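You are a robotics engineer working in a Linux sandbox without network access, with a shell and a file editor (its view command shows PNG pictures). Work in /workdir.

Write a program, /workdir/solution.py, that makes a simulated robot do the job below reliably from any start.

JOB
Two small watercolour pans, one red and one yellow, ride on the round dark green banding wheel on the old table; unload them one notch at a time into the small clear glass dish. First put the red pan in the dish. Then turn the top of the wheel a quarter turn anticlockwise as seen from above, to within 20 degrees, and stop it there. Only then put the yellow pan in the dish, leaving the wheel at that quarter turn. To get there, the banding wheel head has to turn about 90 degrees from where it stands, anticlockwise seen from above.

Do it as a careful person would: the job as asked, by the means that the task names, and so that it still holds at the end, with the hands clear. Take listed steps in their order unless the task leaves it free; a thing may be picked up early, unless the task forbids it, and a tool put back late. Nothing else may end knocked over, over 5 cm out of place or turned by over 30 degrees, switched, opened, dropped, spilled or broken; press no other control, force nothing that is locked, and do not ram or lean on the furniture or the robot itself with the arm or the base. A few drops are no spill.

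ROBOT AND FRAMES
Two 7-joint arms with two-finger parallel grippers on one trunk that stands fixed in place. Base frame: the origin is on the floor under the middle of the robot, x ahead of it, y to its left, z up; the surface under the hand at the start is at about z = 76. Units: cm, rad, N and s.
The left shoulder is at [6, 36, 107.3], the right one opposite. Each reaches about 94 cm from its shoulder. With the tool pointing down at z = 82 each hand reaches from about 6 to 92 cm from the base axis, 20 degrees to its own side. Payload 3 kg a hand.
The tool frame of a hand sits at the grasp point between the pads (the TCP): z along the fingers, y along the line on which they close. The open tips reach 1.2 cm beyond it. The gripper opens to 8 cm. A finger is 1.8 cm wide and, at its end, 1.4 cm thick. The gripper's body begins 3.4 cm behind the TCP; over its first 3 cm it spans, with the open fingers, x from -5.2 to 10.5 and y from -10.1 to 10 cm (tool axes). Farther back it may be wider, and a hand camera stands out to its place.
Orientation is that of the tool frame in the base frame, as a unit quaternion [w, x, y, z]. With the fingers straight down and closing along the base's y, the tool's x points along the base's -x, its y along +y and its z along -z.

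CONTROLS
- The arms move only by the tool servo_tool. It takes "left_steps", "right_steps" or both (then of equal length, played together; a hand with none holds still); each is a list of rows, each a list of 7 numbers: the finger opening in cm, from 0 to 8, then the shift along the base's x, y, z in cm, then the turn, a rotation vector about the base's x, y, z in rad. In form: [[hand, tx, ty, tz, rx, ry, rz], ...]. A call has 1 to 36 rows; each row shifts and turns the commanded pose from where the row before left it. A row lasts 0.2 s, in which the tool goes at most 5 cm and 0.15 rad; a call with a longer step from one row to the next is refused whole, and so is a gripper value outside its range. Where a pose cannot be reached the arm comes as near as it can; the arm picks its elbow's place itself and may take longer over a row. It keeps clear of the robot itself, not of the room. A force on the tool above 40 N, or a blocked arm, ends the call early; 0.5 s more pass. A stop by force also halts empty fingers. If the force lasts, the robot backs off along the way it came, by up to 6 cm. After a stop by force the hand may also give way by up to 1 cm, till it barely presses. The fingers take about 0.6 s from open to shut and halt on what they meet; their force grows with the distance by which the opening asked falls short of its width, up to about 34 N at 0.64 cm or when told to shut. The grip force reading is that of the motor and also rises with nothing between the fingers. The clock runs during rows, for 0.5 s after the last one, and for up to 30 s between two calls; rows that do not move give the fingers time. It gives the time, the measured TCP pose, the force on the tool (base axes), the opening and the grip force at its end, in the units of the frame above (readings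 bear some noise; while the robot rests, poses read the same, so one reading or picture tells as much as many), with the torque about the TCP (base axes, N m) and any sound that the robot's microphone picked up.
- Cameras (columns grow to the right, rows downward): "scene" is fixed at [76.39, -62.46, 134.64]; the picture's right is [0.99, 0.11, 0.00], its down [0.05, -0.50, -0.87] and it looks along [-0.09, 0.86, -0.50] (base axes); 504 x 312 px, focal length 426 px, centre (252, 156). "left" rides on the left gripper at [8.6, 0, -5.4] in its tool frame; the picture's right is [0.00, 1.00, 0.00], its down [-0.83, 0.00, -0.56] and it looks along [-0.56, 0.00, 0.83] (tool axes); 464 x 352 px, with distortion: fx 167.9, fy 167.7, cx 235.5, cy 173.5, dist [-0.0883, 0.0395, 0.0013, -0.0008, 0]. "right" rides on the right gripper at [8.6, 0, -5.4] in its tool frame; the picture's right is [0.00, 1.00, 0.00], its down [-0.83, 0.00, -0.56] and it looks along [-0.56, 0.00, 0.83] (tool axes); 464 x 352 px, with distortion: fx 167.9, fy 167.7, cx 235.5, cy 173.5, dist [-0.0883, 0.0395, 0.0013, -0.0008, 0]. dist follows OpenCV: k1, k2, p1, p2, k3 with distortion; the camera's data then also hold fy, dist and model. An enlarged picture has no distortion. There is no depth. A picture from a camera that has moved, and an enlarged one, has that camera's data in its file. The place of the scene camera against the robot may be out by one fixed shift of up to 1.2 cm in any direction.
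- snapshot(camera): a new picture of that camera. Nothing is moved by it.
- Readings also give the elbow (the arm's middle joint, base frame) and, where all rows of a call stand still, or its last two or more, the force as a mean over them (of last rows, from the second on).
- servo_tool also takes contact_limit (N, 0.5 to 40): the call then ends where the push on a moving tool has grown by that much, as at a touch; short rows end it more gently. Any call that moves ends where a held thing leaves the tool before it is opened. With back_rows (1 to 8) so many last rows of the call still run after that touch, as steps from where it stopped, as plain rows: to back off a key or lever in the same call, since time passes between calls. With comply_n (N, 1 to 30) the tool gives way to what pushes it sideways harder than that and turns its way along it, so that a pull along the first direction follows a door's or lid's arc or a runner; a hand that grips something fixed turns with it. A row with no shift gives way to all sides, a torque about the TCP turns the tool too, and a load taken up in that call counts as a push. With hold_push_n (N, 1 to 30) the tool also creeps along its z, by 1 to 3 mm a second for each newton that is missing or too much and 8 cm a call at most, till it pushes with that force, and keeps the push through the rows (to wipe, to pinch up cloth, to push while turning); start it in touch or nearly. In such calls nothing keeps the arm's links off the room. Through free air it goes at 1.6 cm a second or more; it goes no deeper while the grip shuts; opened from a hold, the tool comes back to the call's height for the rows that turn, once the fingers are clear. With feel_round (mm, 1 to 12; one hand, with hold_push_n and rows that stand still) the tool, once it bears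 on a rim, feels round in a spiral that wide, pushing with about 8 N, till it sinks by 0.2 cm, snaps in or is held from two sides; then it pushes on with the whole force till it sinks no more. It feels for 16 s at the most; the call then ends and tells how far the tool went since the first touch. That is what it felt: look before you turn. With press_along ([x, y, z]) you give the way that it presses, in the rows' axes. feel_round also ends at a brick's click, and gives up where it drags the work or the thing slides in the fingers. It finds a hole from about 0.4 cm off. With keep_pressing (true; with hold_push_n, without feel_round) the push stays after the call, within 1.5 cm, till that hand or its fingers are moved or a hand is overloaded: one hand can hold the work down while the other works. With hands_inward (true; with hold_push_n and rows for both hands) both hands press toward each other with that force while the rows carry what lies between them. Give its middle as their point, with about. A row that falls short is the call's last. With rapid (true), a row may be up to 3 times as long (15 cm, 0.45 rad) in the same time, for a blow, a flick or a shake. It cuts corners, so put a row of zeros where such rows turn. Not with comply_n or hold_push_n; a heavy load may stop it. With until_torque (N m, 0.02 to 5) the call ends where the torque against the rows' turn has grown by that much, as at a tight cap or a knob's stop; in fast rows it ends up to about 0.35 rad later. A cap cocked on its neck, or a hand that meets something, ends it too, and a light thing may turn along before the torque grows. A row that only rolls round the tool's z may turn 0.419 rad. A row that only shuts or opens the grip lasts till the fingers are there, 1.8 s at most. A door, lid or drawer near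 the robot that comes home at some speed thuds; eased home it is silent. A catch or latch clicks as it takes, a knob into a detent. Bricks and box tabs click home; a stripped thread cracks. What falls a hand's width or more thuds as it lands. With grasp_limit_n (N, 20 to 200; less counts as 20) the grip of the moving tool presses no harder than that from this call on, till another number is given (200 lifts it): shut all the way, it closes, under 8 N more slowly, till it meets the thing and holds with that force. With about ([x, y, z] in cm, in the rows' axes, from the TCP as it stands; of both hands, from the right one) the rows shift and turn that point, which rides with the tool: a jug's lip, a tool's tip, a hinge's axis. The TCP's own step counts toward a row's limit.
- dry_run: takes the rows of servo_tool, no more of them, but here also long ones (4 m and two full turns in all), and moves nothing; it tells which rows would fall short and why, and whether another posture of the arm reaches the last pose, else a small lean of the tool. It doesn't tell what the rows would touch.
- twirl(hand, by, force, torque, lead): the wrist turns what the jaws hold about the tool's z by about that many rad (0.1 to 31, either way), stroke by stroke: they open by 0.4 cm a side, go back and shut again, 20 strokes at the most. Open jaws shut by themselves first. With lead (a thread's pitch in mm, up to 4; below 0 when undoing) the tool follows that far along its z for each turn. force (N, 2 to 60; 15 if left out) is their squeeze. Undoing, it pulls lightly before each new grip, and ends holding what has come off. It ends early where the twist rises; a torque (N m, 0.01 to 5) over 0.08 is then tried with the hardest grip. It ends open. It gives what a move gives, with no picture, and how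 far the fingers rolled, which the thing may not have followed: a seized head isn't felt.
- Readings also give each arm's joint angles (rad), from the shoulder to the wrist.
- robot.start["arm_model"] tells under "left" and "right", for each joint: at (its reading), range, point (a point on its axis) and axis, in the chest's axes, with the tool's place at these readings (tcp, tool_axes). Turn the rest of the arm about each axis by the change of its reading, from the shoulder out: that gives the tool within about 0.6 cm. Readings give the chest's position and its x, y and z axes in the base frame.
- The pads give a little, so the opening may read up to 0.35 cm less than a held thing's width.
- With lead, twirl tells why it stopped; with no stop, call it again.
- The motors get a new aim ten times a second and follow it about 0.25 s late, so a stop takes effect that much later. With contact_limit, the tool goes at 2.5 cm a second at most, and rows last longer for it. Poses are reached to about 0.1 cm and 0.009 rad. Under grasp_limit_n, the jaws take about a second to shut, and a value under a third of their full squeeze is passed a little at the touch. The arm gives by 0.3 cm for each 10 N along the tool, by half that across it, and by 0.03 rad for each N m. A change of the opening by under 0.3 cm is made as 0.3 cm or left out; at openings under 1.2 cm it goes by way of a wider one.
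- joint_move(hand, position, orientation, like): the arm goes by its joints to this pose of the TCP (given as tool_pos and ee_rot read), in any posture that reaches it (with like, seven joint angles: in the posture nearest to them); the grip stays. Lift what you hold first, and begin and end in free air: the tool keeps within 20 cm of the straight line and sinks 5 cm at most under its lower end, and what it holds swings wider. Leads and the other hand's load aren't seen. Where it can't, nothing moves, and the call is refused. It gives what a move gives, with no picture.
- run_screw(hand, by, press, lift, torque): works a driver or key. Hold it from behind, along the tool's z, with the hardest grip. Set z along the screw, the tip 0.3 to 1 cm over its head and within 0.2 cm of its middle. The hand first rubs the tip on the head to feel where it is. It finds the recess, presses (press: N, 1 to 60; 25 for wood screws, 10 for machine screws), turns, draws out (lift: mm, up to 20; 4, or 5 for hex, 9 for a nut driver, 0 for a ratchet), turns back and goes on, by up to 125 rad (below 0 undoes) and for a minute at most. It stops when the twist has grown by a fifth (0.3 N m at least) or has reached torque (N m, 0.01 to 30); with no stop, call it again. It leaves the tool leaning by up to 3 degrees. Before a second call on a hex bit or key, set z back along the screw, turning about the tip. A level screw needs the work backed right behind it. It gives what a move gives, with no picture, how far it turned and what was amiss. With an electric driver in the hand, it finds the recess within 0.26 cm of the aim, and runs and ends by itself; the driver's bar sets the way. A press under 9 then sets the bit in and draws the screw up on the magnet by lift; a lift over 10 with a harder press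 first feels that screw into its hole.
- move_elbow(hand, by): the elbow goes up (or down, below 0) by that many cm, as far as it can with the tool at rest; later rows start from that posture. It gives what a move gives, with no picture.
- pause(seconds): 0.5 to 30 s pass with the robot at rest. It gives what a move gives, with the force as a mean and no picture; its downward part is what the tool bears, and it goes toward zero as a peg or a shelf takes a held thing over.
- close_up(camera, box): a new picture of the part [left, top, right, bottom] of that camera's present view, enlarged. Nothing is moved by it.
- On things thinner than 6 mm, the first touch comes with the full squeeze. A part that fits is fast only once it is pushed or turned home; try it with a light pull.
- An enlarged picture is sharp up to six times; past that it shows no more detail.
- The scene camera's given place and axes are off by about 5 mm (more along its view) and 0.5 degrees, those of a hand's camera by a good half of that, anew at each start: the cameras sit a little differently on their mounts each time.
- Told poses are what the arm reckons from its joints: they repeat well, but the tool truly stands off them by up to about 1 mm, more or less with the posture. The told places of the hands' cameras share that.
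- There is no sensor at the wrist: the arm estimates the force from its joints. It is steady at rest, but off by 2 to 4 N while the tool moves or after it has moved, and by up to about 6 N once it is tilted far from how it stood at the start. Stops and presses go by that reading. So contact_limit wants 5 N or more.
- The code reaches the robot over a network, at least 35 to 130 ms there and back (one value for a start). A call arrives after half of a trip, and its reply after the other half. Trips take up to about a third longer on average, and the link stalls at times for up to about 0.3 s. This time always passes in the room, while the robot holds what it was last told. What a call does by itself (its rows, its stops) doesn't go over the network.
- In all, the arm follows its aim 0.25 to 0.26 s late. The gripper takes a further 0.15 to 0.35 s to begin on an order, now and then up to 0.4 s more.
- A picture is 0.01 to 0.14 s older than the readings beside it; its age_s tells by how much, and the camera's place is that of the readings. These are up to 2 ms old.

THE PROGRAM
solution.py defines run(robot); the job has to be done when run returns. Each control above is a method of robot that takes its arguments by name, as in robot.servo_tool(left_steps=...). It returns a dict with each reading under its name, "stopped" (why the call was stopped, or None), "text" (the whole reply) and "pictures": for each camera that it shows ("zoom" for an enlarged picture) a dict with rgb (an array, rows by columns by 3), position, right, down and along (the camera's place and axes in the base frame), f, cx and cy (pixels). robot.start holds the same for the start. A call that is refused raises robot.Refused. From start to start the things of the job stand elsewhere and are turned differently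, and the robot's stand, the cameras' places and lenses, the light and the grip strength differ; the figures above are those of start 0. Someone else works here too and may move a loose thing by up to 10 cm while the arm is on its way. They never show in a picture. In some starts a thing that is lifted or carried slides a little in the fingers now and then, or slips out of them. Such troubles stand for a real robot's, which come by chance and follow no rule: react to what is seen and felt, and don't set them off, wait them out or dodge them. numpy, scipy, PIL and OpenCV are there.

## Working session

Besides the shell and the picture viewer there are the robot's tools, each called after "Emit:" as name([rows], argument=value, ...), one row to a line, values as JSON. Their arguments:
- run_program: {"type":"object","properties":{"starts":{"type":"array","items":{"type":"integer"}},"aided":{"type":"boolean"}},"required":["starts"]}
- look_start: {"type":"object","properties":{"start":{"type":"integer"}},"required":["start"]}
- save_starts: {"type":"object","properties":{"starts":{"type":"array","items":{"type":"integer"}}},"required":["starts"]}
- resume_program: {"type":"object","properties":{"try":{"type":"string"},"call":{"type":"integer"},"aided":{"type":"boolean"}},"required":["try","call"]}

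Start 0 reads:
time: 0.0
left_tool_pos: [48.33, 26.54, 107.16]
left_ee_rot: [0.0, 0.0, 1.0, 0.0]
left_force: [0.0, 0.0, 0.0]
left_moment: [0.0, 0.0, 0.0]
left_width: 8.0
left_grip_force: 0.1
left_joint angles: [0.08, -0.346, 0.131, 2.435, 0.051, 1.049, 0.178]
left_elbow: [2.9, 35.2, 139.78]
right_tool_pos: [57.26, -19.1, 106.06]
right_ee_rot: [0.0, 0.001, 1.0, 0.0]
right_force: [0.0, 0.0, 0.0]
right_moment: [0.0, 0.0, 0.0]
right_width: 8.0
right_grip_force: 0.0
right_joint angles: [0.248, -0.012, 0.07, 2.112, 0.002, 1.042, 0.319]
right_elbow: [13.5, -33.49, 139.0]
chest position: [-0.01, 0.01, 107.3]
chest axes: [[1.0, -0.0004, 0.0], [0.0004, 1.0, 0.0], [0.0, 0.0, 1.0]]
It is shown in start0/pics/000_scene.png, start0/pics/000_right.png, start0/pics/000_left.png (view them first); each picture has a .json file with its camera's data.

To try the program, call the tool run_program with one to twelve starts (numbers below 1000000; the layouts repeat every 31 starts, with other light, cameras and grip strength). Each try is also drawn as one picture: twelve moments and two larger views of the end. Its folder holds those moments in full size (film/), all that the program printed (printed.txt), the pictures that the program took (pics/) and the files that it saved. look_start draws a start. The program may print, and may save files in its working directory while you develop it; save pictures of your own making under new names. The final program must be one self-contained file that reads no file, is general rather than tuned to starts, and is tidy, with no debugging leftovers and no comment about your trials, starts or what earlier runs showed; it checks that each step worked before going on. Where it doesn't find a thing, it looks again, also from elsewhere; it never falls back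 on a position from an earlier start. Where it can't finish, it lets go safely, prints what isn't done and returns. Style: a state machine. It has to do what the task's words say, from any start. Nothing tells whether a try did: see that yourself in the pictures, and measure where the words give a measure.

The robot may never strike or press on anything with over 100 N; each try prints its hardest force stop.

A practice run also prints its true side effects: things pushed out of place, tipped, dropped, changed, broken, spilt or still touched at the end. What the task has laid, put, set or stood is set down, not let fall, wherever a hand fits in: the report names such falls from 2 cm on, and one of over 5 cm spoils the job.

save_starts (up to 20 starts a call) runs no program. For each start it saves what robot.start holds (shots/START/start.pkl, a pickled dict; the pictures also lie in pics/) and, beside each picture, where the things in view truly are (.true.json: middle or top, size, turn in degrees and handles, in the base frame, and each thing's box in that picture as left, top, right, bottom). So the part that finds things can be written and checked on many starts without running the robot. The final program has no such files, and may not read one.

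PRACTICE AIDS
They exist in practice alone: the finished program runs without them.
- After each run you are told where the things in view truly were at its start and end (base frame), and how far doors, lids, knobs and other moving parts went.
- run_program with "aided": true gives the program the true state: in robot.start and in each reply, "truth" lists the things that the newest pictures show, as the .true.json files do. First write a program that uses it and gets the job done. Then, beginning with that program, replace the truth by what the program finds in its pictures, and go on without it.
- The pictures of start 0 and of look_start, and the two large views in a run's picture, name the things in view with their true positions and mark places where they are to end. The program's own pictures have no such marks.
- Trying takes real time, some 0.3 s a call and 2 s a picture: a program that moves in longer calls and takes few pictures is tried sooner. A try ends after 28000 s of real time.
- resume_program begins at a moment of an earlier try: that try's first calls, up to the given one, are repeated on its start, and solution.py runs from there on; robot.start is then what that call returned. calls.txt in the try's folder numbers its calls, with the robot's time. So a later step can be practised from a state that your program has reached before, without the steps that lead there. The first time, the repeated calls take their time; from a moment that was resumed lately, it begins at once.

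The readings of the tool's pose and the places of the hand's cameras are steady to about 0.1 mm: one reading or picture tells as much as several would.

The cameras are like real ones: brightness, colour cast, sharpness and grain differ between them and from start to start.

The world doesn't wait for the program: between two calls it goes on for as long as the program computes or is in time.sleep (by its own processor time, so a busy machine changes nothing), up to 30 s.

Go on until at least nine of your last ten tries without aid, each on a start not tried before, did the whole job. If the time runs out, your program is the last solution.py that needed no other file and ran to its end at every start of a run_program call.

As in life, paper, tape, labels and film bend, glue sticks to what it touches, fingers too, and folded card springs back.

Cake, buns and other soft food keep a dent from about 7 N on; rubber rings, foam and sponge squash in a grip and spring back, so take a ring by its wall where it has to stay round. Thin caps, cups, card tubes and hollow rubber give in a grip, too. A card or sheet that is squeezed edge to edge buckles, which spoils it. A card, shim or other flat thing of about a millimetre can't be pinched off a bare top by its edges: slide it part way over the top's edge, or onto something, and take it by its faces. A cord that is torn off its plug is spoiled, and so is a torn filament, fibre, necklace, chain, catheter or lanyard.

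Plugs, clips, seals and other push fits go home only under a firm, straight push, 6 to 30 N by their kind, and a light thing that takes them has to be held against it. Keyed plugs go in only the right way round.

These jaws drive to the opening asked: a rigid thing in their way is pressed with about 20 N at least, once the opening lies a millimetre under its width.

```bash
cd /workdir; ls -laR . | head -50; cat start0/pics/*.json; nproc; python3 -V; python3 -c "import cv2,scipy,numpy;print(cv2.__version__,scipy.__version__,numpy.__version__)"
```

```text
.:
total 16
drwxr-xr-x  4 agent agent 4096 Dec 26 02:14 .
drwxr-xr-x 22 root  root  4096 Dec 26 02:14 ..
drwxr-xr-x  2 agent agent 4096 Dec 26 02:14 pics
drwxr-xr-x  3 agent agent 4096 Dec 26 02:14 start0

./pics:
total 8
drwxr-xr-x 2 agent agent 4096 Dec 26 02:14 .
drwxr-xr-x 4 agent agent 4096 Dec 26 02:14 ..

./start0:
total 12
drwxr-xr-x 3 agent agent 4096 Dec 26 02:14 .
drwxr-xr-x 4 agent agent 4096 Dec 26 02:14 ..
drwxr-xr-x 2 agent agent 4096 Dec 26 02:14 pics

./start0/pics:
total 744
drwxr-xr-x 2 agent agent   4096 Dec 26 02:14 .
drwxr-xr-x 3 agent agent   4096 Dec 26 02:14 ..
-rw-r--r-- 1 agent agent    271 Jan  1  1970 000_left.json
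-rw-r--r-- 1 agent agent 223355 Jan  1  1970 000_left.png
-rw-r--r-- 1 agent agent    274 Jan  1  1970 000_right.json
-rw-r--r-- 1 agent agent 248077 Jan  1  1970 000_right.png
-rw-r--r-- 1 agent agent    196 Jan  1  1970 000_scene.json
-rw-r--r-- 1 agent agent 263292 Jan  1  1970 000_scene.png
{"position": [39.67, 26.56, 112.6], "right": [0.0004, 1.0, 0.0007], "down": [0.8259, -0.0008, 0.5638], "along": [0.5638, 0.0004, -0.8259], "f": 167.9, "cx": 235.5, "cy": 173.5, "fy": 167.7, "dist": [-0.0883, 0.0395, 0.0013, -0.0008, 0], "model": "radial", "age_s": 0.028}{"position": [48.51, -19.13, 111.39], "right": [0.0015, 1.0, 0.0007], "down": [0.8266, -0.0016, 0.5628], "along": [0.5628, -0.0003, -0.8266], "f": 167.9, "cx": 235.5, "cy": 173.5, "fy": 167.7, "dist": [-0.0883, 0.0395, 0.0013, -0.0008, 0], "model": "radial", "age_s": 0.035}{"position": [76.39, -62.46, 134.64], "right": [0.9943, 0.1068, 0.0], "down": [0.0535, -0.4985, -0.8652], "along": [-0.0924, 0.8603, -0.5014], "f": 425.8, "cx": 252.0, "cy": 156.0, "age_s": 0.027}2
Python 3.13.15
4.12.0 1.16.1 2.3.5
```

View /workdir/start0/pics/000_scene.png

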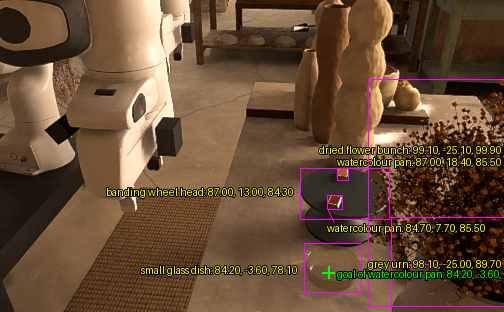

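View /workdir/start0/pics/000_right.png

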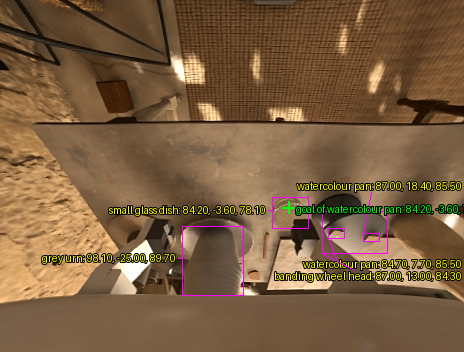

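View /workdir/start0/pics/000_left.png

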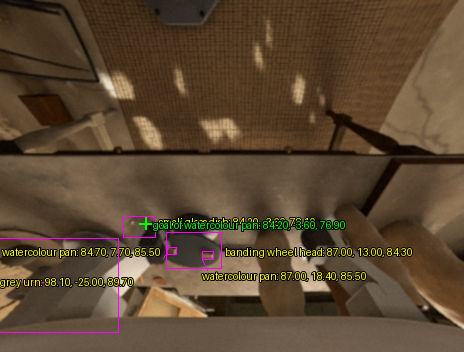

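Emit:
save_starts(starts=[0,1,2,3,4,5,6,7,8,9,10,11,12,13,14,15,16,17,18,19])

```text
shots/0: start.pkl, pics/000_scene.true.json, pics/000_right.true.json, pics/000_left.true.json
shots/1: start.pkl, pics/000_scene.true.json, pics/000_right.true.json, pics/000_left.true.json
shots/2: start.pkl, pics/000_scene.true.json, pics/000_right.true.json, pics/000_left.true.json
shots/3: start.pkl, pics/000_scene.true.json, pics/000_right.true.json, pics/000_left.true.json
shots/4: start.pkl, pics/000_scene.true.json, pics/000_right.true.json, pics/000_left.true.json
shots/5: start.pkl, pics/000_scene.true.json, pics/000_right.true.json, pics/000_left.true.json
shots/6: start.pkl, pics/000_scene.true.json, pics/000_right.true.json, pics/000_left.true.json
shots/7: start.pkl, pics/000_scene.true.json, pics/000_right.true.json, pics/000_left.true.json
shots/8: start.pkl, pics/000_scene.true.json, pics/000_right.true.json, pics/000_left.true.json
shots/9: start.pkl, pics/000_scene.true.json, pics/000_right.true.json, pics/000_left.true.json
shots/10: start.pkl, pics/000_scene.true.json, pics/000_right.true.json, pics/000_left.true.json
shots/11: start.pkl, pics/000_scene.true.json, pics/000_right.true.json, pics/000_left.true.json
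shots/12: start.pkl, pics/000_scene.true.json, pics/000_right.true.json, pics/000_left.true.json
shots/13: start.pkl, pics/000_scene.true.json, pics/000_right.true.json, pics/000_left.true.json
shots/14: start.pkl, pics/000_scene.true.json, pics/000_right.true.json, pics/000_left.true.json
shots/15: start.pkl, pics/000_scene.true.json, pics/000_right.true.json, pics/000_left.true.json
shots/16: start.pkl, pics/000_scene.true.json, pics/000_right.true.json, pics/000_left.true.json
shots/17: start.pkl, pics/000_scene.true.json, pics/000_right.true.json, pics/000_left.true.json
shots/18: start.pkl, pics/000_scene.true.json, pics/000_right.true.json, pics/000_left.true.json
shots/19: start.pkl, pics/000_scene.true.json, pics/000_right.true.json, pics/000_left.true.json
```

```bash
cd /workdir; ls -R shots/0; cat shots/0/pics/*.true.json; python3 -c "
import pickle
d=pickle.load(open('shots/0/start.pkl','rb'))
for k,v in d.items():
    if k=='pictures':
        for c,p in v.items(): print(c,{a:(b if a!='rgb' else b.shape) for a,b in p.items()})
    else: print(k,repr(v))
"
```

```text
shots/0:
pics
start.pkl

shots/0/pics:
000_left.json
000_left.png
000_left.true.json
000_right.json
000_right.png
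000_right.true.json
000_scene.json
000_scene.png
000_scene.true.json
{"time_s": 0.0, "things": [{"name": "watercolour pan", "centre": [84.7, 7.7, 85.5], "size": [2.2, 3.2, 1.0], "yaw": 163.0, "tilt": 0, "foot_top_z": [85.0, 86.0], "box": [167, 247, 176, 254]}, {"name": "small glass dish", "centre": [84.2, -3.6, 78.1], "size": [10.4, 10.4, 4.2], "yaw": 37.0, "tilt": 0, "foot_top_z": [76.0, 80.2], "box": [123, 216, 155, 237]}, {"name": "banding wheel head", "centre": [87.0, 13.0, 84.3], "moves": "turns", "axis": [0.0, 0.0, 1.0], "pivot": [87.0, 13.0, 75.9], "now": 0.0, "shut_open": [0.0, 360.0], "box": [166, 232, 221, 268]}, {"name": "watercolour pan", "centre": [87.0, 18.4, 85.5], "size": [2.2, 3.2, 1.0], "yaw": 174.0, "tilt": 0, "foot_top_z": [85.0, 86.0], "box": [202, 251, 213, 259]}, {"name": "dried flower bunch", "centre": [99.1, -25.1, 99.9], "size": [28.1, 24.5, 45.0], "yaw": 180.0, "tilt": 0, "foot_top_z": [77.4, 122.4]}, {"name": "grey urn", "centre": [98.1, -25.0, 89.7], "size": [16.9, 16.1, 25.8], "yaw": 180.0, "tilt": 0, "foot_top_z": [76.8, 102.6], "box": [-11, 238, 118, 332]}]}{"time_s": 0.0, "things": [{"name": "watercolour pan", "centre": [84.7, 7.7, 85.5], "size": [2.2, 3.2, 1.0], "yaw": 163.0, "tilt": 0, "foot_top_z": [85.0, 86.0], "box": [328, 228, 344, 238]}, {"name": "small glass dish", "centre": [84.2, -3.6, 78.1], "size": [10.4, 10.4, 4.2], "yaw": 37.0, "tilt": 0, "foot_top_z": [76.0, 80.2], "box": [272, 197, 308, 228]}, {"name": "banding wheel head", "centre": [87.0, 13.0, 84.3], "moves": "turns", "axis": [0.0, 0.0, 1.0], "pivot": [87.0, 13.0, 75.9], "now": 0.0, "shut_open": [0.0, 360.0], "box": [322, 211, 387, 253]}, {"name": "watercolour pan", "centre": [87.0, 18.4, 85.5], "size": [2.2, 3.2, 1.0], "yaw": 174.0, "tilt": 0, "foot_top_z": [85.0, 86.0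], "box": [363, 233, 379, 241]}, {"name": "dried flower bunch", "centre": [99.1, -25.1, 99.9], "size": [28.1, 24.5, 45.0], "yaw": 180.0, "tilt": 0, "foot_top_z": [77.4, 122.4]}, {"name": "grey urn", "centre": [98.1, -25.0, 89.7], "size": [16.9, 16.1, 25.8], "yaw": 180.0, "tilt": 0, "foot_top_z": [76.8, 102.6], "box": [182, 226, 243, 295]}]}{"time_s": 0.0, "things": [{"name": "watercolour pan", "centre": [84.7, 7.7, 85.5], "size": [2.2, 3.2, 1.0], "yaw": 163.0, "tilt": 0, "foot_top_z": [85.0, 86.0], "box": [327, 195, 342, 209]}, {"name": "small glass dish", "centre": [84.2, -3.6, 78.1], "size": [10.4, 10.4, 4.2], "yaw": 37.0, "tilt": 0, "foot_top_z": [76.0, 80.2], "box": [304, 243, 361, 292]}, {"name": "banding wheel head", "centre": [87.0, 13.0, 84.3], "moves": "turns", "axis": [0.0, 0.0, 1.0], "pivot": [87.0, 13.0, 75.9], "now": 0.0, "shut_open": [0.0, 360.0], "box": [300, 168, 389, 219]}, {"name": "watercolour pan", "centre": [87.0, 18.4, 85.5], "size": [2.2, 3.2, 1.0], "yaw": 174.0, "tilt": 0, "foot_top_z": [85.0, 86.0], "box": [337, 168, 348, 180]}, {"name": "dried flower bunch", "centre": [99.1, -25.1, 99.9], "size": [28.1, 24.5, 45.0], "yaw": 180.0, "tilt": 0, "foot_top_z": [77.4, 122.4], "box": [368, 79, 504, 306]}, {"name": "grey urn", "centre": [98.1, -25.0, 89.7], "size": [16.9, 16.1, 25.8], "yaw": 180.0, "tilt": 0, "foot_top_z": [76.8, 102.6], "box": [391, 217, 504, 312]}]}stopped None
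text 'time: 0.0\nleft_tool_pos: [48.33, 26.54, 107.16]\nleft_ee_rot: [0.0, 0.0, 1.0, 0.0]\nleft_force: [0.0, 0.0, 0.0]\nleft_moment: [0.0, 0.0, 0.0]\nleft_width: 8.0\nleft_grip_force: 0.1\nleft_joint angles: [0.08, -0.346, 0.131, 2.435, 0.051, 1.049, 0.178]\nleft_elbow: [2.9, 35.2, 139.78]\nright_tool_pos: [57.26, -19.1, 106.06]\nright_ee_rot: [0.0, 0.001, 1.0, 0.0]\nright_force: [0.0, 0.0, 0.0]\nright_moment: [0.0, 0.0, 0.0]\nright_width: 8.0\nright_grip_force: 0.0\nright_joint angles: [0.248, -0.012, 0.07, 2.112, 0.002, 1.042, 0.319]\nright_elbow: [13.5, -33.49, 139.0]\nchest position: [-0.01, 0.01, 107.3]\nchest axes: [[1.0, -0.0004, 0.0], [0.0004, 1.0, 0.0], [0.0, 0.0, 1.0]]'
time 0.0
left_tool_pos [48.33, 26.54, 107.16]
left_ee_rot [0.0, 0.0, 1.0, 0.0]
left_force [0.0, 0.0, 0.0]
left_moment [0.0, 0.0, 0.0]
left_width 8.0
left_grip_force 0.1
left_joint angles [0.08, -0.346, 0.131, 2.435, 0.051, 1.049, 0.178]
left_elbow [2.9, 35.2, 139.78]
right_tool_pos [57.26, -19.1, 106.06]
right_ee_rot [0.0, 0.001, 1.0, 0.0]
right_force [0.0, 0.0, 0.0]
right_moment [0.0, 0.0, 0.0]
right_width 8.0
right_grip_force 0.0
right_joint angles [0.248, -0.012, 0.07, 2.112, 0.002, 1.042, 0.319]
right_elbow [13.5, -33.49, 139.0]
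chest position [-0.01, 0.01, 107.3]
chest axes [[1.0, -0.0004, 0.0], [0.0004, 1.0, 0.0], [0.0, 0.0, 1.0]]
scene {'position': array([ 76.39, -62.46, 134.64]), 'right': array([0.9943, 0.1068, 0.    ]), 'down': array([ 0.0535, -0.4985, -0.8652]), 'along': array([-0.0924,  0.8603, -0.5014]), 'f': 425.8, 'cx': 252.0, 'cy': 156.0, 'age_s': 0.027, 'rgb': (312, 504, 3)}
right {'position': array([ 48.51, -19.13, 111.39]), 'right': array([1.5e-03, 1.0e+00, 7.0e-04]), 'down': array([ 0.8266, -0.0016,  0.5628]), 'along': array([ 5.628e-01, -3.000e-04, -8.266e-01]), 'f': 167.9, 'cx': 235.5, 'cy': 173.5, 'fy': 167.7, 'dist': array([-0.0883,  0.0395,  0.0013, -0.0008,  0.    ]), 'model': 'radial', 'age_s': 0.035, 'rgb': (352, 464, 3)}
left {'position': array([ 39.67,  26.56, 112.6 ]), 'right': array([4.e-04, 1.e+00, 7.e-04]), 'down': array([ 8.259e-01, -8.000e-04,  5.638e-01]), 'along': array([ 5.638e-01,  4.000e-04, -8.259e-01]), 'f': 167.9, 'cx': 235.5, 'cy': 173.5, 'fy': 167.7, 'dist': array([-0.0883,  0.0395,  0.0013, -0.0008,  0.    ]), 'model': 'radial', 'age_s': 0.028, 'rgb': (352, 464, 3)}
arm_model {'left': {'at': [0.08098, -0.34627, 0.13038, 2.43543, 0.05096, 1.04964, 0.17872], 'range': [[-2.86234, 2.86234], [-1.72788, 1.72788], [-2.86234, 2.86234], [0.10472, 3.03687], [-2.86234, 2.86234], [-0.57596, 3.12414], [-3.64774, 2.07694]], 'point': [[6.0, 36.0, 0.0], [6.0, 36.0, 0.0], [-4.69, 36.87, 29.72], [2.89, 35.18, 32.5], [39.64, 28.13, 20.55], [39.64, 28.13, 20.55], [48.31, 26.56, 9.86]], 'axis': [[0.0, 0.0, -1.0], [0.0809, 0.9967, 0.0], [0.3383, -0.0275, -0.9406], [0.2021, 0.9784, 0.0441], [-0.8538, 0.1539, 0.4973], [0.1773, 0.9842, -0.0001], [-0.0007, 0.0003, 1.0]], 'slides': [False, False, False, False, False, False, False], 'tcp': [48.31, 26.56, -0.14], 'tool_axes': [[-1.0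, -0.0005, -0.0007], [-0.0005, 1.0, -0.0003], [0.0007, -0.0003, -1.0]]}, 'right': {'at': [0.24853, -0.01169, 0.07051, 2.11115, 0.00087, 1.04249, 0.31905], 'range': [[-2.86234, 2.86234], [-1.72788, 1.72788], [-2.86234, 2.86234], [0.10472, 3.03687], [-2.86234, 2.86234], [-0.57596, 3.12414], [-3.64774, 2.07694]], 'point': [[6.0, -36.0, 0.0], [6.0, -36.0, 0.0], [5.64, -36.09, 31.6], [13.47, -33.5, 31.69], [48.91, -21.81, 19.45], [48.91, -21.81, 19.45], [57.27, -19.05, 8.75]], 'axis': [[0.0, 0.0, 1.0], [-0.246, 0.9693, 0.0], [-0.0114, -0.0029, 0.9999], [-0.3136, 0.9495, -0.0008], [0.8201, 0.2704, -0.5043], [-0.3132, 0.9497, 0.0], [-0.0002, -0.0001, -1.0]], 'slides': [False, False, False, False, False, False, False], 'tcp': [57.27, -19.05, -1.25], 'tool_axes': [[-1.0, 0.0005, 0.0002], [0.0005, 1.0, -0.0001], [-0.0002, -0.0001, -1.0]]}}
```

Emit:
save_starts(starts=[20,21,22,23,24,25,26,27,28,29,30])

```text
shots/20: start.pkl, pics/000_scene.true.json, pics/000_right.true.json, pics/000_left.true.json
shots/21: start.pkl, pics/000_scene.true.json, pics/000_right.true.json, pics/000_left.true.json
shots/22: start.pkl, pics/000_scene.true.json, pics/000_right.true.json, pics/000_left.true.json
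shots/23: start.pkl, pics/000_scene.true.json, pics/000_right.true.json, pics/000_left.true.json
shots/24: start.pkl, pics/000_scene.true.json, pics/000_right.true.json, pics/000_left.true.json
shots/25: start.pkl, pics/000_scene.true.json, pics/000_right.true.json, pics/000_left.true.json
shots/26: start.pkl, pics/000_scene.true.json, pics/000_right.true.json, pics/000_left.true.json
shots/27: start.pkl, pics/000_scene.true.json, pics/000_right.true.json, pics/000_left.true.json
shots/28: start.pkl, pics/000_scene.true.json, pics/000_right.true.json, pics/000_left.true.json
shots/29: start.pkl, pics/000_scene.true.json, pics/000_right.true.json, pics/000_left.true.json
shots/30: start.pkl, pics/000_scene.true.json, pics/000_right.true.json, pics/000_left.true.json
```

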